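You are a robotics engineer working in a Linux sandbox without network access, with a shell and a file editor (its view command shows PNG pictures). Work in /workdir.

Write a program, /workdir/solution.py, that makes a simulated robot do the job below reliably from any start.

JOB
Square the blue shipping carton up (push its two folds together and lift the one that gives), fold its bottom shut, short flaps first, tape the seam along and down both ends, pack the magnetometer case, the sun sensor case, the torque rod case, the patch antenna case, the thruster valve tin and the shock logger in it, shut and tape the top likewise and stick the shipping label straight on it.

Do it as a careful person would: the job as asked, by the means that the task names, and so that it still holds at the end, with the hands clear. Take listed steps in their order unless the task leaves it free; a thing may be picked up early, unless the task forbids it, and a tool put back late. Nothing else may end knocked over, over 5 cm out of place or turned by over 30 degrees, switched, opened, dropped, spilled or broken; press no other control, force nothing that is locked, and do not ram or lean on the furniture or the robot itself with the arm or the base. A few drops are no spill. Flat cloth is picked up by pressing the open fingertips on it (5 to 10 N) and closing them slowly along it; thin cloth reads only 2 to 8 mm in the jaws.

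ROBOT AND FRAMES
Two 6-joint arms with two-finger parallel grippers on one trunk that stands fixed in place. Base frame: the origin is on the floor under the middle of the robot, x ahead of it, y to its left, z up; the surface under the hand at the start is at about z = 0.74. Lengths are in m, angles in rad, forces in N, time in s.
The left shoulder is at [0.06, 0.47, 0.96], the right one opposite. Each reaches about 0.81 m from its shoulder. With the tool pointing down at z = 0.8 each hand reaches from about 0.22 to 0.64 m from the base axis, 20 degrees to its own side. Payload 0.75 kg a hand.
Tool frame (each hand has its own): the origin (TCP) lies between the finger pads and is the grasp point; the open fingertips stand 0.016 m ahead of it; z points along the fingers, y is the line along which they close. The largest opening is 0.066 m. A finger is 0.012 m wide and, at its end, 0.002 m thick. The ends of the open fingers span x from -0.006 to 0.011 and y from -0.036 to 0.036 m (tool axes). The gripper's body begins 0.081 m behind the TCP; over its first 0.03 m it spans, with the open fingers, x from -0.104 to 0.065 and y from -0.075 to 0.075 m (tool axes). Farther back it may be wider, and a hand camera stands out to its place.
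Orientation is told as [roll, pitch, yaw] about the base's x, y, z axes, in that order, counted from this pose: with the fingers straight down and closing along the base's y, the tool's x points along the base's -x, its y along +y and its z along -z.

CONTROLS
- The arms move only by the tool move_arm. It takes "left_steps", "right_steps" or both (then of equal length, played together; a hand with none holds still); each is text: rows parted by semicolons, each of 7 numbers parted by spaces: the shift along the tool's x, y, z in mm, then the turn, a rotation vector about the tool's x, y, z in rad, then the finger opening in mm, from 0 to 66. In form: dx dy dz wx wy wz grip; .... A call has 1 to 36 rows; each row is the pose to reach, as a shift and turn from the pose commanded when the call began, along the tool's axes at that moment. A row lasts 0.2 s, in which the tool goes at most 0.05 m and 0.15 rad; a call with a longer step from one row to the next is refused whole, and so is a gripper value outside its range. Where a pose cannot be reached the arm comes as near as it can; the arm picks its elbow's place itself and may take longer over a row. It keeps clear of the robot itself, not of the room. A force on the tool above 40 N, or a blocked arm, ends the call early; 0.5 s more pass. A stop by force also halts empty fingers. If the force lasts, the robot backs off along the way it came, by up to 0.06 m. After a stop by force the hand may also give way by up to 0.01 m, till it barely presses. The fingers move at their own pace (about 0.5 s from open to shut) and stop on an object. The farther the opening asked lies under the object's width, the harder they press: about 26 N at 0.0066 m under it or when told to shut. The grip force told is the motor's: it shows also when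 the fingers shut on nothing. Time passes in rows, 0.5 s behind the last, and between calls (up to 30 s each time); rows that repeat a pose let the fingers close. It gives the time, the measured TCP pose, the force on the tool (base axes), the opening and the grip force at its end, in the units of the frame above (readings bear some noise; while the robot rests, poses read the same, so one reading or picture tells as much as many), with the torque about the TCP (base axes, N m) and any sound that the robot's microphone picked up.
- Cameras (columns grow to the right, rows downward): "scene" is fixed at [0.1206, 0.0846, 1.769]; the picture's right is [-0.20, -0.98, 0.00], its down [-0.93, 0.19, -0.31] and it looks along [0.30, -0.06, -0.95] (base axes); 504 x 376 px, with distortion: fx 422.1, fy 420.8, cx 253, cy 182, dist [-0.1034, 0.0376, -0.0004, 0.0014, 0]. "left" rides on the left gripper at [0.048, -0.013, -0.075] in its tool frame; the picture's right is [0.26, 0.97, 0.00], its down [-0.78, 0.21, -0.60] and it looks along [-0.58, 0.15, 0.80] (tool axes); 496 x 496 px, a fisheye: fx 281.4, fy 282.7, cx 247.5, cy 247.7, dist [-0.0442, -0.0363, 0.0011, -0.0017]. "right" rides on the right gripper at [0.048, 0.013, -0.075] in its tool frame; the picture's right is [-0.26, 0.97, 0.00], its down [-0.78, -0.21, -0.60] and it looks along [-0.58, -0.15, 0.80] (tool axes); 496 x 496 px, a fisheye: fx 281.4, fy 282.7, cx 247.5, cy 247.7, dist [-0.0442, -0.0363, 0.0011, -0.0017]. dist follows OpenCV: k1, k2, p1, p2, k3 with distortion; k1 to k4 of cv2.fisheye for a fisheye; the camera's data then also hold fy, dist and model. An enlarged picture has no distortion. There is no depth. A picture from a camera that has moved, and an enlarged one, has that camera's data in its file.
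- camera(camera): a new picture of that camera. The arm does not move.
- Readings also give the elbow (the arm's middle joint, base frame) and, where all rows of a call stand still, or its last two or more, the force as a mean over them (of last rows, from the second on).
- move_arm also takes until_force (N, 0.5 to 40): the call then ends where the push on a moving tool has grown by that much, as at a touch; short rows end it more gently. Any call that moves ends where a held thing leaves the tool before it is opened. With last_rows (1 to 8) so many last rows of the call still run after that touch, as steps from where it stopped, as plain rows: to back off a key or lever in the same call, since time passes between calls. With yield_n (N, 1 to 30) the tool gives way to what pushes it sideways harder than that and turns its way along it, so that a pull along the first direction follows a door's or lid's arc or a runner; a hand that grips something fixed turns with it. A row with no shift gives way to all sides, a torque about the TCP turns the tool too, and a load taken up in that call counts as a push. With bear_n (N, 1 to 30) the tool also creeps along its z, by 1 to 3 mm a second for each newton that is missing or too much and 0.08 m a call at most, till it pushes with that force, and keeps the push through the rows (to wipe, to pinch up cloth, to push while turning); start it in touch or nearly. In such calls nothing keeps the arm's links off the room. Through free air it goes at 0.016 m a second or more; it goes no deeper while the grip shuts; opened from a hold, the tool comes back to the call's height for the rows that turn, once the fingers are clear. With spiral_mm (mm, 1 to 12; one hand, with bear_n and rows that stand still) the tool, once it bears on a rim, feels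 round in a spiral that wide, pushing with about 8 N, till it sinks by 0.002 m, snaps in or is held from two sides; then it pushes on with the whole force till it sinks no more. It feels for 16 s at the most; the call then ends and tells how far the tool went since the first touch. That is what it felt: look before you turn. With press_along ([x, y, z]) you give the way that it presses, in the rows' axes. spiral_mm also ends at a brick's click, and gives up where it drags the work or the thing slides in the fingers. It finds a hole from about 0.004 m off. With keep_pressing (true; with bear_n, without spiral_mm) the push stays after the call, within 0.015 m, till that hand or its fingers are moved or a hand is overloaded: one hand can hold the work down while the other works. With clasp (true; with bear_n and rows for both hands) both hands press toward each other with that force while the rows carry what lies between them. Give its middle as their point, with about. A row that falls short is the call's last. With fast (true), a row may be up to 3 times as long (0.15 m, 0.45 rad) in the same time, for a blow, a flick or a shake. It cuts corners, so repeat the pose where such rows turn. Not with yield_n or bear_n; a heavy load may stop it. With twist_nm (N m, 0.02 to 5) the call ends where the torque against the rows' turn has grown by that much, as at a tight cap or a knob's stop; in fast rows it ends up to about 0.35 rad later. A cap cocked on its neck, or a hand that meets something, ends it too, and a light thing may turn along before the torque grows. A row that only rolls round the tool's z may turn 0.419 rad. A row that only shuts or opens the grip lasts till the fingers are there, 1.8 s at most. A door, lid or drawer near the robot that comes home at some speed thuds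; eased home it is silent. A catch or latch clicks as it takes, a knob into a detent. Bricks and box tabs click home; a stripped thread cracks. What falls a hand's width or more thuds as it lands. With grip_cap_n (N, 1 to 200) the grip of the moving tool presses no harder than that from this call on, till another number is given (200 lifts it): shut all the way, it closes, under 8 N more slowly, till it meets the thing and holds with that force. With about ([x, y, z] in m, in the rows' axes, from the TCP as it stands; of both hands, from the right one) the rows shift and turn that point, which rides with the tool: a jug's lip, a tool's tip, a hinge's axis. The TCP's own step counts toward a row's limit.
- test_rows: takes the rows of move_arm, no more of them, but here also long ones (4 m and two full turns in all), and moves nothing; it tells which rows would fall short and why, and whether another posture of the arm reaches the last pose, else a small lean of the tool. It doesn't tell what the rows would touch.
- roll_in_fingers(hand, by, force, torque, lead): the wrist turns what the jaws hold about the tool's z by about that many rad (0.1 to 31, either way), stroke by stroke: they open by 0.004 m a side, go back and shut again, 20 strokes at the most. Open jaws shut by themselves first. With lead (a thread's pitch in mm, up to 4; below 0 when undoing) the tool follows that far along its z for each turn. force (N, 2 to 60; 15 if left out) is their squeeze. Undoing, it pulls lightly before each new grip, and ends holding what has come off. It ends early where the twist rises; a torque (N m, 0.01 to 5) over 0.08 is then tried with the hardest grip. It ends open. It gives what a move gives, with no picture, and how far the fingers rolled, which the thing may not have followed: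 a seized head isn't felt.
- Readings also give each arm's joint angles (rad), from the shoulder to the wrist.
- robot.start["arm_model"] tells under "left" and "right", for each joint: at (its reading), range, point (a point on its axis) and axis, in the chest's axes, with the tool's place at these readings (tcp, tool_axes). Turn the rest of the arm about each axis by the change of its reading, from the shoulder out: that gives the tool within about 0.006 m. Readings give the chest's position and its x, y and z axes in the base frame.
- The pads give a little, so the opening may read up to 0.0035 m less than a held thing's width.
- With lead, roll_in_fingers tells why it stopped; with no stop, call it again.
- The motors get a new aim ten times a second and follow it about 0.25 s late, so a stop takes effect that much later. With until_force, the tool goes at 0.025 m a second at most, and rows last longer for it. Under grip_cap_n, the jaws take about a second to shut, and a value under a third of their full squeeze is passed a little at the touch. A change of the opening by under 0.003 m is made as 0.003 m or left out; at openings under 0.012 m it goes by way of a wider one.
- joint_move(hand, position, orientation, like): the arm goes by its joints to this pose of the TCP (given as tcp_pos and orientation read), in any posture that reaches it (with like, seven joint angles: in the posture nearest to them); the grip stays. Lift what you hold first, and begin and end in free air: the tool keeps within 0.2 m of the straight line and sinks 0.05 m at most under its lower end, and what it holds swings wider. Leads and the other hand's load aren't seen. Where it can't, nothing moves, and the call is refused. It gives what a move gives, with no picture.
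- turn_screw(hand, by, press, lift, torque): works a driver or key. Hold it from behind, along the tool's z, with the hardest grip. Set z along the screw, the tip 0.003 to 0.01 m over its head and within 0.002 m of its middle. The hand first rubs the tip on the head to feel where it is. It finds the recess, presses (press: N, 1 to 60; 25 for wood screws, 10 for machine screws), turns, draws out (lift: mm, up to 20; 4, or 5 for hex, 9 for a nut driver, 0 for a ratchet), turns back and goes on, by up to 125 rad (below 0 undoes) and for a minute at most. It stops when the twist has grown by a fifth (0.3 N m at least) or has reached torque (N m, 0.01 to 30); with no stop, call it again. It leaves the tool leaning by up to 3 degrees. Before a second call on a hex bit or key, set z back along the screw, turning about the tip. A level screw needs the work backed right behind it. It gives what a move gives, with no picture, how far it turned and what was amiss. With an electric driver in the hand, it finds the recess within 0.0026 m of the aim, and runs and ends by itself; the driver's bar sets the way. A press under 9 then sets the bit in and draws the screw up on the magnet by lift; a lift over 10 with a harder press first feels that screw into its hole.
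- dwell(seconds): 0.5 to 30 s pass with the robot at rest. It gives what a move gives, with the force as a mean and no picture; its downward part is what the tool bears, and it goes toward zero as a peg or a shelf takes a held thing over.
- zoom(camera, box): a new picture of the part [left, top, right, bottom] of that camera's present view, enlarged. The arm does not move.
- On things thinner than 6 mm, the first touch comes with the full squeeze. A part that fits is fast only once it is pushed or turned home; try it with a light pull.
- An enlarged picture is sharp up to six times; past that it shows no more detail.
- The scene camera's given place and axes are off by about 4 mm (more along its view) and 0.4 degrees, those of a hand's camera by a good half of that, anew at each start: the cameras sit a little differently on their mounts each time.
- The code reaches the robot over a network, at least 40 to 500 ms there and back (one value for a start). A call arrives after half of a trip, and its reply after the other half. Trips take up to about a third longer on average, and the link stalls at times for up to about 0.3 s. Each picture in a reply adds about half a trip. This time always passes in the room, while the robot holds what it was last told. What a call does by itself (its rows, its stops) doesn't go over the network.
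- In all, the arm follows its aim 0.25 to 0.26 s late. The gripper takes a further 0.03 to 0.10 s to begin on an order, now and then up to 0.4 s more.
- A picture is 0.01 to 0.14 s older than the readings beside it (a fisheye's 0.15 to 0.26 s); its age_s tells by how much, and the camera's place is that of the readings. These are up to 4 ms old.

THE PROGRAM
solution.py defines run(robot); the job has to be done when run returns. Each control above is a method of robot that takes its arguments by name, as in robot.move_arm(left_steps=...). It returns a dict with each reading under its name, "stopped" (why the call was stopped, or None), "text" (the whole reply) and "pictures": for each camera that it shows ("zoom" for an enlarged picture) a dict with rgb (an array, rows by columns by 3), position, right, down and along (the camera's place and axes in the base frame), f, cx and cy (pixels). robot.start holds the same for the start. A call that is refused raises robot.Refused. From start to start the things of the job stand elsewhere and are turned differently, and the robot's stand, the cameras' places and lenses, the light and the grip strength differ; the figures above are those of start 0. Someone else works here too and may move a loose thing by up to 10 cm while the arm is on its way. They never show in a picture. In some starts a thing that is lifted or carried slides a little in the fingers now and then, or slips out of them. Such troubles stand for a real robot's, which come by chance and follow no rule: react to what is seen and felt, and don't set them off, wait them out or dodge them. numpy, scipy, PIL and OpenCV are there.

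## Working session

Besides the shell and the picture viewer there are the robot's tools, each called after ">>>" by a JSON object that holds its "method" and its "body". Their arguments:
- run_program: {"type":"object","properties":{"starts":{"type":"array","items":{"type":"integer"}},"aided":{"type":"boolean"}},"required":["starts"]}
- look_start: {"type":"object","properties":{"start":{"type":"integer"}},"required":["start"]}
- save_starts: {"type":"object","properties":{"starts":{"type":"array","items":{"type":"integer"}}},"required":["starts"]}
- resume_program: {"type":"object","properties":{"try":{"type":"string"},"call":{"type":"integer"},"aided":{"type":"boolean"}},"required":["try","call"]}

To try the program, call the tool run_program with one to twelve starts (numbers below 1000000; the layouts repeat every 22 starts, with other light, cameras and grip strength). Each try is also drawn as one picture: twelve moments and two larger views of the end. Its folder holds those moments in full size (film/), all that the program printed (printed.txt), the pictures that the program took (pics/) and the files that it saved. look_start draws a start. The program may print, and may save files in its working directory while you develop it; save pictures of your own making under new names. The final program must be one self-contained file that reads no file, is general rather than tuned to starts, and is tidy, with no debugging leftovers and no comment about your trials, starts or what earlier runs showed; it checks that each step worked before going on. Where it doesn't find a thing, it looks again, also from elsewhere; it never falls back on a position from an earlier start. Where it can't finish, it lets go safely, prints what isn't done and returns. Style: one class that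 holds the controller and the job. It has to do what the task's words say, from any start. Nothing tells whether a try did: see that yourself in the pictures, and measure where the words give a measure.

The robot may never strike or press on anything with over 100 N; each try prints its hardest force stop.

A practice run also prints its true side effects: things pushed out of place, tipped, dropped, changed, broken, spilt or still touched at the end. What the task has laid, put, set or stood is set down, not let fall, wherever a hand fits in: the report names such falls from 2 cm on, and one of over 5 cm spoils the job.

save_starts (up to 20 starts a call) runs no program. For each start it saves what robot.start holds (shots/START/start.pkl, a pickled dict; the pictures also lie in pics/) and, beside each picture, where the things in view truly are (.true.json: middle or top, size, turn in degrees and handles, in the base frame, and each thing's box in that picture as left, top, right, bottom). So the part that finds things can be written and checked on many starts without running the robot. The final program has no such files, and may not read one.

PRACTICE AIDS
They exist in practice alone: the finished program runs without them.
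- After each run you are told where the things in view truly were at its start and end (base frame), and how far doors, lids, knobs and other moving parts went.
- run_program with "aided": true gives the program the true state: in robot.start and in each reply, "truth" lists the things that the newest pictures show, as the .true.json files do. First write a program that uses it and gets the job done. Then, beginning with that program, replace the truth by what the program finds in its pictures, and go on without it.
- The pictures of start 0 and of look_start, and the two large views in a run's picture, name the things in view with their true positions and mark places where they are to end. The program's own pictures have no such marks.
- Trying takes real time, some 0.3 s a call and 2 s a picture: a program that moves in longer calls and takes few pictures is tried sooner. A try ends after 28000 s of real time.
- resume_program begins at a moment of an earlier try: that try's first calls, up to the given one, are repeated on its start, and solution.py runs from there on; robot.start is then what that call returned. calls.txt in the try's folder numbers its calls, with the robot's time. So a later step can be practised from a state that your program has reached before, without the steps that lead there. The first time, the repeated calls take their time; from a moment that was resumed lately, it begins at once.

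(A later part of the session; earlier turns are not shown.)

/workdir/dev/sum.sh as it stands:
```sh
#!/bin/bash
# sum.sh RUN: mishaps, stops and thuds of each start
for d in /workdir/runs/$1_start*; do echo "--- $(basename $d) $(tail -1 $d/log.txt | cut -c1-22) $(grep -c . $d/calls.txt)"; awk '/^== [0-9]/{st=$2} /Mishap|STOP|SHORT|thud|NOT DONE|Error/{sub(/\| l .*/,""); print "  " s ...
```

>>> {"method": "run_program", "body": {"starts": [155,156,157,158,159,160,161,162,163,164,165,166]}}

```text
start 155: the program ran to its end; ended at 1673 s after 613 calls; force stops 0; side effects: none; picture: runs/144_start155/film.png
truly, at the start (base frame, m): blue shipping carton middle [0.402, -0.064, 0.742], turned -87.0 degrees; magnetometer case middle [0.589, 0.076, 0.754], turned 91.0 degrees; blue shipping carton inside top [0.357, -0.066, 0.828], turned -87.0 degrees; sun sensor case middle [0.314, 0.209, 0.753], turned -7.0 degrees; torque rod case middle [0.447, 0.349, 0.754], turned 1.0 degrees; patch antenna case middle [0.415, 0.176, 0.751], turned 110.0 degrees; thruster valve tin middle [0.501, 0.226, 0.756], turned -138.0 degrees; shock logger middle [0.32, 0.351, 0.75], turned 152.0 degrees; shipping label middle [0.679, -0.469, 0.815], turned -72.0 degrees; blue shipping carton left wall middle [0.4, -0.029, 0.749], turned to 2.0 degrees (shut 90.0, open 0.0); blue shipping carton left bottom flap middle [0.31, -0.034, 0.749], turned to 0.0 degrees (shut 90.0, open 0.0); blue shipping carton left top flap middle [0.49, -0.023, 0.749], turned to 0.0 degrees (shut 90.0, open 0.0); blue shipping carton front bottom flap middle [0.308, -0.069, 0.742], turned to 0.0 degrees (shut 90.0, open 0.0); blue shipping carton back bottom flap middle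 [0.318, -0.239, 0.752], turned to 0.0 degrees (shut 90.0, open 0.0); blue shipping carton front top flap middle [0.496, -0.058, 0.742], turned to 0.0 degrees (shut 90.0, open 0.0); blue shipping carton back wall middle [0.412, -0.233, 0.752], turned to 178.0 degrees (shut 90.0, open 0.0)
truly, at the end (base frame, m): blue shipping carton middle [0.401, -0.023, 0.792], turned -21.0 degrees; magnetometer case middle [0.447, -0.098, 0.761], turned 161.0 degrees; blue shipping carton inside top [0.37, -0.104, 0.748], turned -21.0 degrees; sun sensor case middle [0.377, -0.064, 0.758], turned 160.0 degrees; torque rod case middle [0.413, -0.159, 0.761], turned 164.0 degrees; patch antenna case middle [0.302, -0.041, 0.758], turned 166.0 degrees; thruster valve tin middle [0.341, -0.137, 0.761], turned 109.0 degrees; shock logger middle [0.276, -0.105, 0.757], turned 154.0 degrees; shipping label middle [0.353, -0.142, 0.845], turned 70.0 degrees; red tape gun middle [0.434, -0.493, 0.769], turned 22.0 degrees
truly, parts that move: blue shipping carton left wall turns from 90 (shut) to 0 (open) degrees: 2 at the start, 2 to 92.1 on the way, 90.6 at the end; blue shipping carton left bottom flap turns from 90 (shut) to 0 (open) degrees: 0 at the start, 0 to 150.3 on the way, 89.7 at the end; blue shipping carton left top flap turns from 90 (shut) to 0 (open) degrees: 0 at the start, 0 to 143.6 on the way, 89.7 at the end; blue shipping carton front bottom flap turns from 90 (shut) to 0 (open) degrees: 0 at the start, -0.7 to 90.3 on the way, 90 at the end; blue shipping carton back bottom flap turns from 90 (shut) to 0 (open) degrees: 0 at the start, 0 to 90.3 on the way, 90 at the end; blue shipping carton front top flap turns from 90 (shut) to 0 (open) degrees: 0 at the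 start, 0 to 90.1 on the way, 90 at the end; blue shipping carton back wall turns from 90 (shut) to 0 (open) degrees: 178 at the start, 45 to 178 on the way, 89.4 at the end; blue shipping carton back top flap turns from 90 (shut) to 0 (open) degrees: 0 at the start, -1.6 to 90.3 on the way, 89.9 at the end

start 156: the program ran to its end; ended at 1361 s after 553 calls; force stops 0; side effects: none; picture: runs/144_start156/film.png
truly, at the start (base frame, m): blue shipping carton middle [0.418, 0.073, 0.742], turned -103.0 degrees; magnetometer case middle [0.372, 0.307, 0.754], turned 64.0 degrees; blue shipping carton inside top [0.374, 0.082, 0.828], turned -103.0 degrees; sun sensor case middle [0.615, 0.26, 0.753], turned -177.0 degrees; torque rod case middle [0.668, 0.43, 0.754], turned -19.0 degrees; patch antenna case middle [0.534, 0.287, 0.751], turned 175.0 degrees; thruster valve tin middle [0.454, 0.323, 0.756], turned -95.0 degrees; shock logger middle [0.411, 0.509, 0.75], turned -163.0 degrees; shipping label middle [0.696, -0.346, 0.815], turned -66.0 degrees; blue shipping carton back bottom flap middle [0.288, -0.072, 0.752], turned to 0.0 degrees (shut 90.0, open 0.0); blue shipping carton front bottom flap middle [0.326, 0.093, 0.742], turned to 0.0 degrees (shut 90.0, open 0.0); blue shipping carton back wall middle [0.38, -0.093, 0.752], turned to 178.0 degrees (shut 90.0, open 0.0); blue shipping carton left bottom flap middle [0.338, 0.127, 0.749], turned to 0.0 degrees (shut 90.0, open 0.0); blue shipping carton left wall middle [0.426, 0.107, 0.749], turned to 2.0 degrees (shut 90.0, open 0.0); blue shipping carton back top flap middle [0.471, -0.114, 0.752], turned to 0.0 degrees (shut 90.0, open 0.0); blue shipping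 carton front top flap middle [0.509, 0.052, 0.742], turned to 0.0 degrees (shut 90.0, open 0.0)
truly, at the end (base frame, m): blue shipping carton middle [0.396, -0.02, 0.792], turned -28.0 degrees; magnetometer case middle [0.436, -0.099, 0.761], turned 148.0 degrees; torque rod case middle [0.396, -0.156, 0.761], turned -25.0 degrees; thruster valve tin middle [0.328, -0.128, 0.759], turned -30.0 degrees; shock logger middle [0.272, -0.087, 0.757], turned 154.0 degrees; shipping label middle [0.333, -0.13, 0.845], turned 62.0 degrees
truly, parts that move: blue shipping carton back bottom flap turns from 90 (shut) to 0 (open) degrees: 0 at the start, -0.3 to 90.3 on the way, 90 at the end; blue shipping carton front bottom flap turns from 90 (shut) to 0 (open) degrees: 0 at the start, -0.1 to 90.3 on the way, 90 at the end; blue shipping carton back wall turns from 90 (shut) to 0 (open) degrees: 178 at the start, 45 to 178 on the way, 89.2 at the end; blue shipping carton left bottom flap turns from 90 (shut) to 0 (open) degrees: 0 at the start, 0 to 149.4 on the way, 89.8 at the end; blue shipping carton left wall turns from 90 (shut) to 0 (open) degrees: 2 at the start, 2 to 92.1 on the way, 90.8 at the end; blue shipping carton back top flap turns from 90 (shut) to 0 (open) degrees: 0 at the start, -2.2 to 90.3 on the way, 90 at the end; blue shipping carton front top flap turns from 90 (shut) to 0 (open) degrees: 0 at the start, 0 to 90.3 on the way, 90 at the end; blue shipping carton left top flap turns from 90 (shut) to 0 (open) degrees: 0 at the start, 0 to 143.6 on the way, 89.8 at the end

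start 157: the program ran to its end; ended at 1655 s after 619 calls; force stops 0; side effects: none; picture: runs/144_start157/film.png
truly, at the start (base frame, m): magnetometer case middle [0.64, 0.16, 0.754], turned -96.0 degrees; blue shipping carton inside top [0.425, 0.005, 0.828], turned -90.0 degrees; sun sensor case middle [0.371, 0.182, 0.753], turned 133.0 degrees; torque rod case middle [0.575, 0.305, 0.754], turned 88.0 degrees; patch antenna case middle [0.5, 0.313, 0.751], turned -145.0 degrees; thruster valve tin middle [0.651, 0.271, 0.756], turned 103.0 degrees; shock logger middle [0.383, 0.393, 0.75], turned -32.0 degrees; shipping label middle [0.735, -0.4, 0.815], turned -90.0 degrees; blue shipping carton left bottom flap middle [0.38, 0.04, 0.749], turned to 0.0 degrees (shut 90.0, open 0.0); blue shipping carton left wall middle [0.47, 0.04, 0.749], turned to 2.0 degrees (shut 90.0, open 0.0); blue shipping carton front bottom flap middle [0.376, 0.005, 0.742], turned to 0.0 degrees (shut 90.0, open 0.0); blue shipping carton back bottom flap middle [0.376, -0.165, 0.752], turned to 0.0 degrees (shut 90.0, open 0.0); blue shipping carton left top flap middle [0.56, 0.04, 0.749], turned to 0.0 degrees (shut 90.0, open 0.0); blue shipping carton back wall middle [0.47, -0.165, 0.752], turned to 178.0 degrees (shut 90.0, open 0.0); blue shipping carton front top flap middle [0.564, 0.005, 0.742], turned to 0.0 degrees (shut 90.0, open 0.0); blue shipping carton back top flap middle [0.564, -0.165, 0.752], turned to 0.0 degrees (shut 90.0, open 0.0)
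truly, at the end (base frame, m): blue shipping carton middle [0.424, -0.03, 0.792], turned -32.0 degrees; magnetometer case middle [0.466, -0.11, 0.761], turned -37.0 degrees; blue shipping carton inside top [0.378, -0.104, 0.748], turned -32.0 degrees; sun sensor case middle [0.401, -0.061, 0.758], turned 150.0 degrees; torque rod case middle [0.421, -0.162, 0.761], turned 151.0 degrees; patch antenna case middle [0.333, -0.026, 0.758], turned -115.0 degrees; thruster valve tin middle [0.345, -0.123, 0.761], turned 71.0 degrees; shock logger middle [0.292, -0.085, 0.757], turned 142.0 degrees; shipping label middle [0.353, -0.137, 0.845], turned 58.0 degrees
truly, parts that move: blue shipping carton left bottom flap turns from 90 (shut) to 0 (open) degrees: 0 at the start, 0 to 149.7 on the way, 89.7 at the end; blue shipping carton left wall turns from 90 (shut) to 0 (open) degrees: 2 at the start, 2 to 92.1 on the way, 91.1 at the end; blue shipping carton front bottom flap turns from 90 (shut) to 0 (open) degrees: 0 at the start, -0.4 to 90.3 on the way, 90 at the end; blue shipping carton back bottom flap turns from 90 (shut) to 0 (open) degrees: 0 at the start, -0.3 to 90.3 on the way, 90 at the end; blue shipping carton left top flap turns from 90 (shut) to 0 (open) degrees: 0 at the start, 0 to 143.6 on the way, 89.9 at the end; blue shipping carton back wall turns from 90 (shut) to 0 (open) degrees: 178 at the start, 45 to 178 on the way, 88.9 at the end; blue shipping carton front top flap turns from 90 (shut) to 0 (open) degrees: 0 at the start, -2.6 to 90.3 on the way, 90.2 at the end; blue shipping carton back top flap turns from 90 (shut) to 0 (open) degrees: 0 at the start, -0.7 to 90.3 on the way, 89.9 at the end

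start 158: the program ran to its end; ended at 1747 s after 873 calls; force stops 0; side effects: none; picture: runs/144_start158/film.png
truly, at the start (base frame, m): blue shipping carton middle [0.355, 0.014, 0.742], turned -77.0 degrees; magnetometer case middle [0.452, 0.347, 0.754], turned 130.0 degrees; blue shipping carton inside top [0.311, 0.004, 0.828], turned -77.0 degrees; sun sensor case middle [0.295, 0.361, 0.753], turned -83.0 degrees; torque rod case middle [0.651, 0.191, 0.754], turned -94.0 degrees; patch antenna case middle [0.435, 0.251, 0.751], turned -99.0 degrees; thruster valve tin middle [0.584, 0.301, 0.756], turned -6.0 degrees; shock logger middle [0.367, 0.467, 0.75], turned 113.0 degrees; shipping label middle [0.728, -0.36, 0.815], turned -74.0 degrees; blue shipping carton left wall middle [0.347, 0.048, 0.749], turned to 2.0 degrees (shut 90.0, open 0.0); blue shipping carton left bottom flap middle [0.259, 0.028, 0.749], turned to 0.0 degrees (shut 90.0, open 0.0); blue shipping carton front bottom flap middle [0.263, -0.007, 0.742], turned to 0.0 degrees (shut 90.0, open 0.0); blue shipping carton left top flap middle [0.435, 0.068, 0.749], turned to 0.0 degrees (shut 90.0, open 0.0); blue shipping carton front top flap middle [0.446, 0.034, 0.742], turned to 0.0 degrees (shut 90.0, open 0.0); blue shipping carton back wall middle [0.392, -0.152, 0.752], turned to 178.0 degrees (shut 90.0, open 0.0); blue shipping carton back bottom flap middle [0.301, -0.173, 0.752], turned to 0.0 degrees (shut 90.0, open 0.0)
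truly, at the end (base frame, m): blue shipping carton middle [0.395, -0.026, 0.792], turned -29.0 degrees; magnetometer case middle [0.434, -0.105, 0.761], turned 148.0 degrees; blue shipping carton inside top [0.353, -0.102, 0.748], turned -29.0 degrees; sun sensor case middle [0.366, -0.064, 0.758], turned 150.0 degrees; torque rod case middle [0.39, -0.16, 0.761], turned -26.0 degrees; patch antenna case middle [0.301, -0.027, 0.758], turned 156.0 degrees; thruster valve tin middle [0.318, -0.123, 0.761], turned 48.0 degrees; shock logger middle [0.265, -0.089, 0.757], turned -35.0 degrees; shipping label middle [0.326, -0.133, 0.845], turned 62.0 degrees
truly, parts that move: blue shipping carton left wall turns from 90 (shut) to 0 (open) degrees: 2 at the start, 2 to 92.1 on the way, 90.9 at the end; blue shipping carton left bottom flap turns from 90 (shut) to 0 (open) degrees: 0 at the start, 0 to 149.8 on the way, 89.7 at the end; blue shipping carton front bottom flap turns from 90 (shut) to 0 (open) degrees: 0 at the start, -0.2 to 90.3 on the way, 90 at the end; blue shipping carton left top flap turns from 90 (shut) to 0 (open) degrees: 0 at the start, 0 to 143.6 on the way, 89.9 at the end; blue shipping carton front top flap turns from 90 (shut) to 0 (open) degrees: 0 at the start, 0 to 90.3 on the way, 90.1 at the end; blue shipping carton back wall turns from 90 (shut) to 0 (open) degrees: 178 at the start, 45 to 178 on the way, 89.1 at the end; blue shipping carton back bottom flap turns from 90 (shut) to 0 (open) degrees: 0 at the start, -0.8 to 90.3 on the way, 90 at the end; blue shipping carton back top flap turns from 90 (shut) to 0 (open) degrees: 0 at the start, -0.9 to 90.3 on the way, 90 at the end
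NOT DONE put the tape gun back

start 159: the program ran to its end; ended at 1380 s after 568 calls; force stops 0; side effects: none; picture: runs/144_start159/film.png
truly, at the start (base frame, m): blue shipping carton middle [0.358, 0.023, 0.742], turned -89.0 degrees; magnetometer case middle [0.479, 0.206, 0.754], turned -82.0 degrees; blue shipping carton inside top [0.314, 0.022, 0.828], turned -89.0 degrees; sun sensor case middle [0.447, 0.359, 0.753], turned 106.0 degrees; torque rod case middle [0.589, 0.176, 0.754], turned -20.0 degrees; patch antenna case middle [0.486, 0.456, 0.751], turned 139.0 degrees; thruster valve tin middle [0.39, 0.237, 0.756], turned 4.0 degrees; shock logger middle [0.347, 0.336, 0.75], turned 145.0 degrees; shipping label middle [0.727, -0.324, 0.815], turned -91.0 degrees; blue shipping carton back wall middle [0.362, -0.147, 0.752], turned to 178.0 degrees (shut 90.0, open 0.0); blue shipping carton back bottom flap middle [0.268, -0.149, 0.752], turned to 0.0 degrees (shut 90.0, open 0.0); blue shipping carton left wall middle [0.357, 0.058, 0.749], turned to 2.0 degrees (shut 90.0, open 0.0); blue shipping carton front bottom flap middle [0.264, 0.021, 0.742], turned to 0.0 degrees (shut 90.0, open 0.0); blue shipping carton back top flap middle [0.456, -0.145, 0.752], turned to 0.0 degrees (shut 90.0, open 0.0); blue shipping carton left bottom flap middle [0.268, 0.056, 0.749], turned to 0.0 degrees (shut 90.0, open 0.0); blue shipping carton left top flap middle [0.447, 0.06, 0.749], turned to 0.0 degrees (shut 90.0, open 0.0)
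truly, at the end (base frame, m): blue shipping carton middle [0.391, -0.031, 0.792], turned -31.0 degrees; magnetometer case middle [0.428, -0.113, 0.761], turned -35.0 degrees; blue shipping carton inside top [0.346, -0.105, 0.748], turned -31.0 degrees; sun sensor case middle [0.364, -0.068, 0.758], turned -31.0 degrees; torque rod case middle [0.383, -0.167, 0.761], turned -29.0 degrees; patch antenna case middle [0.295, -0.03, 0.758], turned 154.0 degrees; thruster valve tin middle [0.313, -0.13, 0.761], turned 180.0 degrees; shock logger middle [0.258, -0.088, 0.757], turned 143.0 degrees; shipping label middle [0.322, -0.139, 0.845], turned 59.0 degrees
truly, parts that move: blue shipping carton back wall turns from 90 (shut) to 0 (open) degrees: 178 at the start, 45 to 178 on the way, 89.3 at the end; blue shipping carton back bottom flap turns from 90 (shut) to 0 (open) degrees: 0 at the start, 0 to 90.3 on the way, 90 at the end; blue shipping carton left wall turns from 90 (shut) to 0 (open) degrees: 2 at the start, 2 to 92.1 on the way, 90.7 at the end; blue shipping carton front bottom flap turns from 90 (shut) to 0 (open) degrees: 0 at the start, -0.2 to 90.3 on the way, 90 at the end; blue shipping carton back top flap turns from 90 (shut) to 0 (open) degrees: 0 at the start, -1.1 to 90.3 on the way, 90 at the end; blue shipping carton left bottom flap turns from 90 (shut) to 0 (open) degrees: 0 at the start, 0 to 149.2 on the way, 89.7 at the end; blue shipping carton left top flap turns from 90 (shut) to 0 (open) degrees: 0 at the start, 0 to 143.6 on the way, 89.9 at the end; blue shipping carton front top flap turns from 90 (shut) to 0 (open) degrees: 0 at the start, 0 to 90.3 on the way, 90.1 at the end

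start 160: the program ran to its end; ended at 1604 s after 600 calls; force stops 0; side effects: none; picture: runs/144_start160/film.png
truly, at the start (base frame, m): blue shipping carton middle [0.423, 0.058, 0.742], turned -85.0 degrees; magnetometer case middle [0.492, 0.458, 0.754], turned 11.0 degrees; blue shipping carton inside top [0.379, 0.054, 0.828], turned -85.0 degrees; sun sensor case middle [0.303, 0.261, 0.753], turned 77.0 degrees; torque rod case middle [0.519, 0.311, 0.754], turned -170.0 degrees; patch antenna case middle [0.646, 0.377, 0.751], turned 22.0 degrees; thruster valve tin middle [0.382, 0.253, 0.756], turned -108.0 degrees; shock logger middle [0.355, 0.379, 0.75], turned -54.0 degrees; shipping label middle [0.76, -0.315, 0.815], turned -128.0 degrees; blue shipping carton back bottom flap middle [0.344, -0.119, 0.752], turned to 0.0 degrees (shut 90.0, open 0.0); blue shipping carton front bottom flap middle [0.33, 0.05, 0.742], turned to 0.0 degrees (shut 90.0, open 0.0); blue shipping carton left bottom flap middle [0.33, 0.085, 0.749], turned to 0.0 degrees (shut 90.0, open 0.0); blue shipping carton back wall middle [0.438, -0.111, 0.752], turned to 178.0 degrees (shut 90.0, open 0.0); blue shipping carton left wall middle [0.42, 0.093, 0.749], turned to 2.0 degrees (shut 90.0, open 0.0); blue shipping carton back top flap middle [0.531, -0.103, 0.752], turned to 0.0 degrees (shut 90.0, open 0.0); blue shipping carton front top flap middle [0.517, 0.066, 0.742], turned to 0.0 degrees (shut 90.0, open 0.0)
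truly, at the end (base frame, m): blue shipping carton middle [0.394, -0.018, 0.792], turned -32.0 degrees; magnetometer case middle [0.428, -0.098, 0.761], turned -35.0 degrees; blue shipping carton inside top [0.349, -0.092, 0.748], turned -32.0 degrees; sun sensor case middle [0.366, -0.049, 0.758], turned -31.0 degrees; torque rod case middle [0.386, -0.155, 0.761], turned 150.0 degrees; patch antenna case middle [0.299, -0.013, 0.758], turned -119.0 degrees; thruster valve tin middle [0.318, -0.12, 0.759], turned -48.0 degrees; shock logger middle [0.265, -0.078, 0.757], turned 143.0 degrees; shipping label middle [0.321, -0.12, 0.845], turned 57.0 degrees
truly, parts that move: blue shipping carton back bottom flap turns from 90 (shut) to 0 (open) degrees: 0 at the start, -0.2 to 90.4 on the way, 90 at the end; blue shipping carton front bottom flap turns from 90 (shut) to 0 (open) degrees: 0 at the start, -1 to 90.4 on the way, 90 at the end; blue shipping carton left bottom flap turns from 90 (shut) to 0 (open) degrees: 0 at the start, 0 to 150.2 on the way, 89.8 at the end; blue shipping carton back wall turns from 90 (shut) to 0 (open) degrees: 178 at the start, 45 to 178 on the way, 89.3 at the end; blue shipping carton left wall turns from 90 (shut) to 0 (open) degrees: 2 at the start, 2 to 92.1 on the way, 90.7 at the end; blue shipping carton back top flap turns from 90 (shut) to 0 (open) degrees: 0 at the start, -2.1 to 90.3 on the way, 89.9 at the end; blue shipping carton front top flap turns from 90 (shut) to 0 (open) degrees: 0 at the start, -0.9 to 90.3 on the way, 90.2 at the end; blue shipping carton left top flap turns from 90 (shut) to 0 (open) degrees: 0 at the start, 0 to 143.6 on the way, 89.9 at the end

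start 161: the program ran to its end; ended at 1461 s after 681 calls; force stops 0; side effects: none; picture: runs/144_start161/film.png
truly, at the start (base frame, m): blue shipping carton middle [0.379, 0.074, 0.742], turned -55.0 degrees; magnetometer case middle [0.307, 0.267, 0.754], turned -166.0 degrees; blue shipping carton inside top [0.342, 0.048, 0.828], turned -55.0 degrees; sun sensor case middle [0.552, 0.356, 0.753], turned 92.0 degrees; torque rod case middle [0.553, 0.222, 0.754], turned 79.0 degrees; patch antenna case middle [0.644, 0.179, 0.751], turned -129.0 degrees; thruster valve tin middle [0.355, 0.476, 0.756], turned 112.0 degrees; shock logger middle [0.287, 0.362, 0.75], turned 60.0 degrees; shipping label middle [0.67, -0.312, 0.815], turned -101.0 degrees; blue shipping carton left bottom flap middle [0.285, 0.051, 0.749], turned to 0.0 degrees (shut 90.0, open 0.0); blue shipping carton front bottom flap middle [0.301, 0.02, 0.742], turned to 0.0 degrees (shut 90.0, open 0.0); blue shipping carton left wall middle [0.359, 0.103, 0.749], turned to 2.0 degrees (shut 90.0, open 0.0); blue shipping carton back bottom flap middle [0.398, -0.119, 0.752], turned to 0.0 degrees (shut 90.0, open 0.0); blue shipping carton back wall middle [0.475, -0.066, 0.752], turned to 178.0 degrees (shut 90.0, open 0.0); blue shipping carton left top flap middle [0.433, 0.154, 0.749], turned to 0.0 degrees (shut 90.0, open 0.0); blue shipping carton front top flap middle [0.456, 0.127, 0.742], turned to 0.0 degrees (shut 90.0, open 0.0)
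truly, at the end (base frame, m): blue shipping carton middle [0.435, 0.016, 0.742], turned -87.0 degrees; magnetometer case middle [0.307, 0.267, 0.754], turned -166.0 degrees; blue shipping carton inside top [0.39, 0.014, 0.828], turned -87.0 degrees; sun sensor case middle [0.552, 0.356, 0.753], turned 92.0 degrees; torque rod case middle [0.553, 0.222, 0.754], turned 79.0 degrees; patch antenna case middle [0.644, 0.179, 0.751], turned -129.0 degrees; thruster valve tin middle [0.355, 0.476, 0.756], turned 112.0 degrees; shock logger middle [0.287, 0.362, 0.75], turned 60.0 degrees; shipping label middle [0.67, -0.312, 0.815], turned -101.0 degrees
truly, parts that move: blue shipping carton left bottom flap turns from 90 (shut) to 0 (open) degrees: 0 at the start, 0 to 0 on the way, 0 at the end; blue shipping carton front bottom flap turns from 90 (shut) to 0 (open) degrees: 0 at the start, 0 to 0.7 on the way, 0.6 at the end; blue shipping carton left wall turns from 90 (shut) to 0 (open) degrees: 2 at the start, 2 to 90.4 on the way, 85 at the end; blue shipping carton back bottom flap turns from 90 (shut) to 0 (open) degrees: 0 at the start, 0 to 0 on the way, 0 at the end; blue shipping carton back wall turns from 90 (shut) to 0 (open) degrees: 178 at the start, 45 to 178 on the way, 95 at the end; blue shipping carton left top flap turns from 90 (shut) to 0 (open) degrees: 0 at the start, 0 to 0 on the way, 0 at the end; blue shipping carton front top flap turns from 90 (shut) to 0 (open) degrees: 0 at the start, 0 to 0 on the way, 0 at the end; blue shipping carton back top flap turns from 90 (shut) to 0 (open) degrees: 0 at the start, 0 to 0 on the way, 0 at the end
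NOT DONE stand it bottom up

start 162: the program ran to its end; ended at 1663 s after 595 calls; force stops 0; side effects: none; picture: runs/144_start162/film.png
truly, at the start (base frame, m): magnetometer case middle [0.553, 0.166, 0.754], turned 115.0 degrees; blue shipping carton inside top [0.351, -0.043, 0.828], turned -89.0 degrees; sun sensor case middle [0.293, 0.323, 0.753], turned 84.0 degrees; torque rod case middle [0.381, 0.163, 0.754], turned 129.0 degrees; patch antenna case middle [0.48, 0.294, 0.751], turned 128.0 degrees; thruster valve tin middle [0.367, 0.385, 0.756], turned -117.0 degrees; shock logger middle [0.284, 0.191, 0.75], turned 113.0 degrees; shipping label middle [0.678, -0.42, 0.815], turned -109.0 degrees; blue shipping carton back bottom flap middle [0.304, -0.213, 0.752], turned to 0.0 degrees (shut 90.0, open 0.0); blue shipping carton back wall middle [0.398, -0.212, 0.752], turned to 178.0 degrees (shut 90.0, open 0.0); blue shipping carton front bottom flap middle [0.302, -0.043, 0.742], turned to 0.0 degrees (shut 90.0, open 0.0); blue shipping carton left bottom flap middle [0.305, -0.008, 0.749], turned to 0.0 degrees (shut 90.0, open 0.0); blue shipping carton left wall middle [0.395, -0.007, 0.749], turned to 2.0 degrees (shut 90.0, open 0.0); blue shipping carton back top flap middle [0.492, -0.211, 0.752], turned to 0.0 degrees (shut 90.0, open 0.0); blue shipping carton front top flap middle [0.49, -0.041, 0.742], turned to 0.0 degrees (shut 90.0, open 0.0); blue shipping carton left top flap middle [0.485, -0.006, 0.749], turned to 0.0 degrees (shut 90.0, open 0.0)
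truly, at the end (base frame, m): blue shipping carton middle [0.401, -0.032, 0.792], turned -30.0 degrees; magnetometer case middle [0.439, -0.11, 0.761], turned 146.0 degrees; blue shipping carton inside top [0.358, -0.107, 0.748], turned -30.0 degrees; sun sensor case middle [0.373, -0.07, 0.758], turned -30.0 degrees; torque rod case middle [0.394, -0.167, 0.761], turned -27.0 degrees; patch antenna case middle [0.307, -0.031, 0.758], turned 66.0 degrees; thruster valve tin middle [0.324, -0.13, 0.761], turned -61.0 degrees; shock logger middle [0.272, -0.096, 0.757], turned -29.0 degrees; shipping label middle [0.334, -0.135, 0.846], turned 59.0 degrees; red tape gun middle [0.387, -0.442, 0.769], turned 23.0 degrees
truly, parts that move: blue shipping carton back bottom flap turns from 90 (shut) to 0 (open) degrees: 0 at the start, -0.1 to 90.4 on the way, 90 at the end; blue shipping carton back wall turns from 90 (shut) to 0 (open) degrees: 178 at the start, 45 to 178 on the way, 89.1 at the end; blue shipping carton front bottom flap turns from 90 (shut) to 0 (open) degrees: 0 at the start, 0 to 90.4 on the way, 90 at the end; blue shipping carton left bottom flap turns from 90 (shut) to 0 (open) degrees: 0 at the start, 0 to 150.9 on the way, 89.7 at the end; blue shipping carton left wall turns from 90 (shut) to 0 (open) degrees: 2 at the start, 2 to 102.2 on the way, 90.9 at the end; blue shipping carton back top flap turns from 90 (shut) to 0 (open) degrees: 0 at the start, -0.8 to 90.3 on the way, 90 at the end; blue shipping carton front top flap turns from 90 (shut) to 0 (open) degrees: 0 at the start, -0.1 to 90.3 on the way, 90.2 at the end; blue shipping carton left top flap turns from 90 (shut) to 0 (open) degrees: 0 at the start, 0 to 143.6 on the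 way, 89.9 at the end

start 163: the program ran to its end; ended at 1496 s after 610 calls; force stops 0; side effects: none; picture: runs/144_start163/film.png
truly, at the start (base frame, m): blue shipping carton middle [0.349, -0.078, 0.742], turned -73.0 degrees; magnetometer case middle [0.572, -0.044, 0.754], turned -29.0 degrees; blue shipping carton inside top [0.306, -0.091, 0.828], turned -73.0 degrees; sun sensor case middle [0.438, 0.152, 0.753], turned 23.0 degrees; torque rod case middle [0.387, 0.322, 0.754], turned -88.0 degrees; patch antenna case middle [0.525, 0.33, 0.751], turned 83.0 degrees; thruster valve tin middle [0.591, 0.186, 0.756], turned 72.0 degrees; shock logger middle [0.433, 0.23, 0.75], turned 7.0 degrees; shipping label middle [0.687, -0.4, 0.815], turned -109.0 degrees; blue shipping carton left wall middle [0.338, -0.044, 0.749], turned to 2.0 degrees (shut 90.0, open 0.0); blue shipping carton left bottom flap middle [0.252, -0.07, 0.749], turned to 0.0 degrees (shut 90.0, open 0.0); blue shipping carton front bottom flap middle [0.259, -0.105, 0.742], turned to 0.0 degrees (shut 90.0, open 0.0); blue shipping carton back wall middle [0.397, -0.241, 0.752], turned to 178.0 degrees (shut 90.0, open 0.0); blue shipping carton left top flap middle [0.425, -0.019, 0.749], turned to 0.0 degrees (shut 90.0, open 0.0); blue shipping carton back bottom flap middle [0.307, -0.268, 0.752], turned to 0.0 degrees (shut 90.0, open 0.0); blue shipping carton front top flap middle [0.438, -0.051, 0.742], turned to 0.0 degrees (shut 90.0, open 0.0)
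truly, at the end (base frame, m): blue shipping carton middle [0.388, -0.022, 0.792], turned -31.0 degrees; blue shipping carton inside top [0.343, -0.097, 0.748], turned -31.0 degrees; sun sensor case middle [0.369, -0.052, 0.758], turned 144.0 degrees; torque rod case middle [0.383, -0.149, 0.761], turned -30.0 degrees; patch antenna case middle [0.298, -0.019, 0.758], turned 66.0 degrees; thruster valve tin middle [0.319, -0.11, 0.761], turned -50.0 degrees; shock logger middle [0.266, -0.073, 0.757], turned -29.0 degrees; shipping label middle [0.319, -0.127, 0.845], turned 58.0 degrees; red tape gun middle [0.429, -0.479, 0.769], turned 16.0 degrees
truly, parts that move: blue shipping carton left wall turns from 90 (shut) to 0 (open) degrees: 2 at the start, 2 to 92.1 on the way, 90.7 at the end; blue shipping carton left bottom flap turns from 90 (shut) to 0 (open) degrees: 0 at the start, 0 to 148.9 on the way, 89.7 at the end; blue shipping carton front bottom flap turns from 90 (shut) to 0 (open) degrees: 0 at the start, -0.3 to 90.3 on the way, 90 at the end; blue shipping carton back wall turns from 90 (shut) to 0 (open) degrees: 178 at the start, 45 to 178 on the way, 89.3 at the end; blue shipping carton left top flap turns from 90 (shut) to 0 (open) degrees: 0 at the start, 0 to 143.6 on the way, 89.9 at the end; blue shipping carton back bottom flap turns from 90 (shut) to 0 (open) degrees: 0 at the start, -0.5 to 90.3 on the way, 90 at the end; blue shipping carton front top flap turns from 90 (shut) to 0 (open) degrees: 0 at the start, -2.5 to 90.3 on the way, 90.2 at the end; blue shipping carton back top flap turns from 90 (shut) to 0 (open) degrees: 0 at the start, -1.7 to 90.3 on the way, 90 at the end

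start 164: the program ran to its end; ended at 1548 s after 621 calls; force stops 0; side effects: none; picture: runs/144_start164/film.png
truly, at the start (base frame, m): blue shipping carton middle [0.355, -0.074, 0.742], turned -84.0 degrees; magnetometer case middle [0.652, -0.114, 0.754], turned -83.0 degrees; blue shipping carton inside top [0.311, -0.079, 0.828], turned -84.0 degrees; sun sensor case middle [0.372, 0.159, 0.753], turned -116.0 degrees; torque rod case middle [0.545, 0.074, 0.754], turned -58.0 degrees; patch antenna case middle [0.473, 0.323, 0.751], turned 87.0 degrees; thruster valve tin middle [0.65, 0.142, 0.756], turned 45.0 degrees; shock logger middle [0.539, 0.188, 0.75], turned -88.0 degrees; shipping label middle [0.681, -0.489, 0.815], turned -106.0 degrees; blue shipping carton back wall middle [0.374, -0.243, 0.752], turned to 178.0 degrees (shut 90.0, open 0.0); blue shipping carton back bottom flap middle [0.28, -0.253, 0.752], turned to 0.0 degrees (shut 90.0, open 0.0); blue shipping carton back top flap middle [0.467, -0.233, 0.752], turned to 0.0 degrees (shut 90.0, open 0.0); blue shipping carton left wall middle [0.352, -0.039, 0.749], turned to 2.0 degrees (shut 90.0, open 0.0); blue shipping carton front bottom flap middle [0.262, -0.084, 0.742], turned to 0.0 degrees (shut 90.0, open 0.0); blue shipping carton front top flap middle [0.449, -0.064, 0.742], turned to 0.0 degrees (shut 90.0, open 0.0); blue shipping carton left bottom flap middle [0.262, -0.049, 0.749], turned to 0.0 degrees (shut 90.0, open 0.0)
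truly, at the end (base frame, m): blue shipping carton middle [0.398, -0.031, 0.792], turned -30.0 degrees; blue shipping carton inside top [0.354, -0.106, 0.748], turned -30.0 degrees; sun sensor case middle [0.368, -0.067, 0.758], turned 150.0 degrees; torque rod case middle [0.391, -0.166, 0.761], turned -30.0 degrees; patch antenna case middle [0.302, -0.03, 0.758], turned 66.0 degrees; thruster valve tin middle [0.314, -0.126, 0.762], turned 57.0 degrees; shock logger middle [0.266, -0.091, 0.757], turned 143.0 degrees; shipping label middle [0.333, -0.139, 0.846], turned 60.0 degrees; red tape gun middle [0.436, -0.487, 0.769], turned 15.0 degrees
truly, parts that move: blue shipping carton back wall turns from 90 (shut) to 0 (open) degrees: 178 at the start, 45 to 178 on the way, 89.2 at the end; blue shipping carton back bottom flap turns from 90 (shut) to 0 (open) degrees: 0 at the start, 0 to 90.3 on the way, 90 at the end; blue shipping carton back top flap turns from 90 (shut) to 0 (open) degrees: 0 at the start, -0.7 to 90.4 on the way, 90 at the end; blue shipping carton left wall turns from 90 (shut) to 0 (open) degrees: 2 at the start, 2 to 92.1 on the way, 90.8 at the end; blue shipping carton front bottom flap turns from 90 (shut) to 0 (open) degrees: 0 at the start, -0.3 to 90.3 on the way, 90 at the end; blue shipping carton front top flap turns from 90 (shut) to 0 (open) degrees: 0 at the start, -0.2 to 90.3 on the way, 90.2 at the end; blue shipping carton left bottom flap turns from 90 (shut) to 0 (open) degrees: 0 at the start, 0 to 149 on the way, 89.7 at the end; blue shipping carton left top flap turns from 90 (shut) to 0 (open) degrees: 0 at the start, 0 to 143.6 on the way, 89.9 at the end

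start 165: the program ran to its end; ended at 1506 s after 582 calls; force stops 0; side effects: none; picture: runs/144_start165/film.png
truly, at the start (base frame, m): blue shipping carton middle [0.359, 0.024, 0.742], turned -90.0 degrees; magnetometer case middle [0.535, 0.258, 0.754], turned 8.0 degrees; blue shipping carton inside top [0.315, 0.024, 0.828], turned -90.0 degrees; sun sensor case middle [0.304, 0.269, 0.753], turned 49.0 degrees; torque rod case middle [0.592, 0.075, 0.754], turned -15.0 degrees; patch antenna case middle [0.317, 0.369, 0.751], turned -156.0 degrees; thruster valve tin middle [0.58, 0.157, 0.756], turned 120.0 degrees; shock logger middle [0.412, 0.257, 0.75], turned 60.0 degrees; shipping label middle [0.75, -0.35, 0.815], turned -60.0 degrees; blue shipping carton back wall middle [0.359, -0.146, 0.752], turned to 178.0 degrees (shut 90.0, open 0.0); blue shipping carton left wall middle [0.359, 0.059, 0.749], turned to 2.0 degrees (shut 90.0, open 0.0); blue shipping carton front bottom flap middle [0.265, 0.024, 0.742], turned to 0.0 degrees (shut 90.0, open 0.0); blue shipping carton back bottom flap middle [0.265, -0.146, 0.752], turned to 0.0 degrees (shut 90.0, open 0.0); blue shipping carton left bottom flap middle [0.269, 0.059, 0.749], turned to 0.0 degrees (shut 90.0, open 0.0); blue shipping carton front top flap middle [0.453, 0.024, 0.742], turned to 0.0 degrees (shut 90.0, open 0.0); blue shipping carton back top flap middle [0.453, -0.146, 0.752], turned to 0.0 degrees (shut 90.0, open 0.0)
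truly, at the end (base frame, m): blue shipping carton middle [0.398, -0.027, 0.792], turned -31.0 degrees; magnetometer case middle [0.435, -0.107, 0.761], turned 146.0 degrees; blue shipping carton inside top [0.354, -0.102, 0.748], turned -31.0 degrees; sun sensor case middle [0.367, -0.063, 0.758], turned -32.0 degrees; patch antenna case middle [0.301, -0.025, 0.758], turned -115.0 degrees; thruster valve tin middle [0.313, -0.119, 0.762], turned -179.0 degrees; shock logger middle [0.266, -0.085, 0.757], turned -30.0 degrees; shipping label middle [0.33, -0.134, 0.845], turned 60.0 degrees
truly, parts that move: blue shipping carton back wall turns from 90 (shut) to 0 (open) degrees: 178 at the start, 45 to 178 on the way, 89.2 at the end; blue shipping carton left wall turns from 90 (shut) to 0 (open) degrees: 2 at the start, 2 to 92.1 on the way, 90.8 at the end; blue shipping carton front bottom flap turns from 90 (shut) to 0 (open) degrees: 0 at the start, 0 to 90.3 on the way, 90 at the end; blue shipping carton back bottom flap turns from 90 (shut) to 0 (open) degrees: 0 at the start, -0.2 to 90.3 on the way, 90 at the end; blue shipping carton left bottom flap turns from 90 (shut) to 0 (open) degrees: 0 at the start, 0 to 150.1 on the way, 89.7 at the end; blue shipping carton front top flap turns from 90 (shut) to 0 (open) degrees: 0 at the start, 0 to 90.3 on the way, 90.2 at the end; blue shipping carton back top flap turns from 90 (shut) to 0 (open) degrees: 0 at the start, -1.5 to 90.3 on the way, 90 at the end; blue shipping carton left top flap turns from 90 (shut) to 0 (open) degrees: 0 at the start, 0 to 143.6 on the way, 89.9 at the end

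start 166: the program ran to its end; ended at 1421 s after 571 calls; force stops 0; side effects: none; picture: runs/144_start166/film.png
truly, at the start (base frame, m): blue shipping carton middle [0.42, 0.055, 0.742], turned -90.0 degrees; magnetometer case middle [0.663, 0.275, 0.754], turned -92.0 degrees; blue shipping carton inside top [0.375, 0.055, 0.828], turned -90.0 degrees; sun sensor case middle [0.514, 0.262, 0.753], turned -75.0 degrees; torque rod case middle [0.603, 0.081, 0.754], turned 78.0 degrees; patch antenna case middle [0.407, 0.405, 0.751], turned 53.0 degrees; thruster valve tin middle [0.539, 0.415, 0.756], turned -114.0 degrees; shock logger middle [0.29, 0.425, 0.75], turned 98.0 degrees; shipping label middle [0.685, -0.35, 0.815], turned -90.0 degrees; blue shipping carton back bottom flap middle [0.326, -0.115, 0.752], turned to 0.0 degrees (shut 90.0, open 0.0); blue shipping carton front bottom flap middle [0.326, 0.055, 0.742], turned to 0.0 degrees (shut 90.0, open 0.0); blue shipping carton left bottom flap middle [0.33, 0.09, 0.749], turned to 0.0 degrees (shut 90.0, open 0.0); blue shipping carton back wall middle [0.42, -0.115, 0.752], turned to 178.0 degrees (shut 90.0, open 0.0); blue shipping carton left wall middle [0.42, 0.09, 0.749], turned to 2.0 degrees (shut 90.0, open 0.0); blue shipping carton left top flap middle [0.51, 0.09, 0.749], turned to 0.0 degrees (shut 90.0, open 0.0); blue shipping carton back top flap middle [0.514, -0.115, 0.752], turned to 0.0 degrees (shut 90.0, open 0.0)
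truly, at the end (base frame, m): blue shipping carton middle [0.391, -0.029, 0.792], turned -32.0 degrees; magnetometer case middle [0.426, -0.115, 0.761], turned -34.0 degrees; blue shipping carton inside top [0.344, -0.102, 0.748], turned -32.0 degrees; sun sensor case middle [0.369, -0.062, 0.756], turned 146.0 degrees; torque rod case middle [0.381, -0.164, 0.761], turned 152.0 degrees; patch antenna case middle [0.29, -0.026, 0.758], turned 64.0 degrees; thruster valve tin middle [0.314, -0.131, 0.759], turned 127.0 degrees; shock logger middle [0.259, -0.087, 0.757], turned -36.0 degrees; shipping label middle [0.318, -0.136, 0.845], turned 58.0 degrees
truly, parts that move: blue shipping carton back bottom flap turns from 90 (shut) to 0 (open) degrees: 0 at the start, -0.5 to 90.3 on the way, 90 at the end; blue shipping carton front bottom flap turns from 90 (shut) to 0 (open) degrees: 0 at the start, 0 to 90.3 on the way, 90 at the end; blue shipping carton left bottom flap turns from 90 (shut) to 0 (open) degrees: 0 at the start, 0 to 149.7 on the way, 89.8 at the end; blue shipping carton back wall turns from 90 (shut) to 0 (open) degrees: 178 at the start, 45 to 178 on the way, 89.4 at the end; blue shipping carton left wall turns from 90 (shut) to 0 (open) degrees: 2 at the start, 2 to 92.1 on the way, 90.6 at the end; blue shipping carton left top flap turns from 90 (shut) to 0 (open) degrees: 0 at the start, 0 to 143.6 on the way, 89.9 at the end; blue shipping carton back top flap turns from 90 (shut) to 0 (open) degrees: 0 at the start, -0.4 to 90.3 on the way, 90 at the end; blue shipping carton front top flap turns from 90 (shut) to 0 (open) degrees: 0 at the start, -0.5 to 90.3 on the way, 90.2 at the end
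```

```bash
cd /workdir; dev/sum.sh 144 | cut -c1-200
```

```text
--- 144_start155 [613] t=1673 end | l [ 613
  7: SHORT 268 ["right hand out of reach, approached as far as the arm can: row 20 (row 20: the arm can't take that pose from this posture; short by 0.015 m and 0.07 rad)"]
  13: SHORT 445 ['left hand out of reach, approached as far as the arm can: row 11 (row 11: joint 5 at its end (1 is at the shoulder); short by 0.003 m and 0.0 rad)']
--- 144_start156 [553] t=1361 end | l [ 553
--- 144_start157 [619] t=1655 end | l [ 619
  8: [319] t=890 STOP stopped in row 7 (left hand): the held thing left the tool; the commanded pose is now the measured o 
  8: Mishap: the magnetometer case slipped out of the left hand.
--- 144_start158 [873] t=1747 end | l [ 873
  15:       <522 thud>
  15: [522] t=1307 STOP stopped in row 19 (right hand): the held thing left the tool; the commanded pose is now the measured 
  15: Mishap: the tape gun slipped out of the right hand.
  15: Mishap: the tape gun is nowhere to be seen.
  15: Mishap: the tape gun is nowhere to be seen.
  15: Mishap: the tape gun is nowhere to be seen.
  15: NOT DONE put the tape gun back
--- 144_start159 [568] t=1379 end | l [ 568
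--- 144_start160 [600] t=1604 end | l [ 600
  7: SHORT 253 ["right hand out of reach, approached as far as the arm can: row 9 (row 9: the arm can't take that pose from this posture; short by 0.018 m and 0.017 rad)"]
  8: Mishap: the magnetometer case isn't between the fingers.
  12: SHORT 395 ["left hand out of reach, approached as far as the arm can: row 18 (row 18: the arm can't take that pose from this posture; short by 0.019 m and 0.087 rad)"]
--- 144_start161 [681] t=1461 end | l [ 681
  4: Mishap: the carton doesn't get turned over.
  4: Mishap: the carton doesn't get turned over.
  4: Mishap: the carton doesn't get turned over.
  4: SHORT 536 ["right hand out of reach, approached as far as the arm can: row 22 (row 22: the arm can't take that pose from this posture; short by 0.009 m and 0.035 rad)"]
  4: Mishap: the carton doesn't get turned over.
  4: NOT DONE stand it bottom up
--- 144_start162 [595] t=1662 end | l [ 595
--- 144_start163 [610] t=1496 end | l [ 610
  2: Mishap: the sun sensor case isn't between the fingers.
--- 144_start164 [621] t=1548 end | l [ 621
  2: Mishap: the torque rod case isn't between the fingers.
--- 144_start165 [582] t=1506 end | l [ 582
  8: Mishap: the fingers don't get round the magnetometer case.
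--- 144_start166 [571] t=1421 end | l [ 571
```

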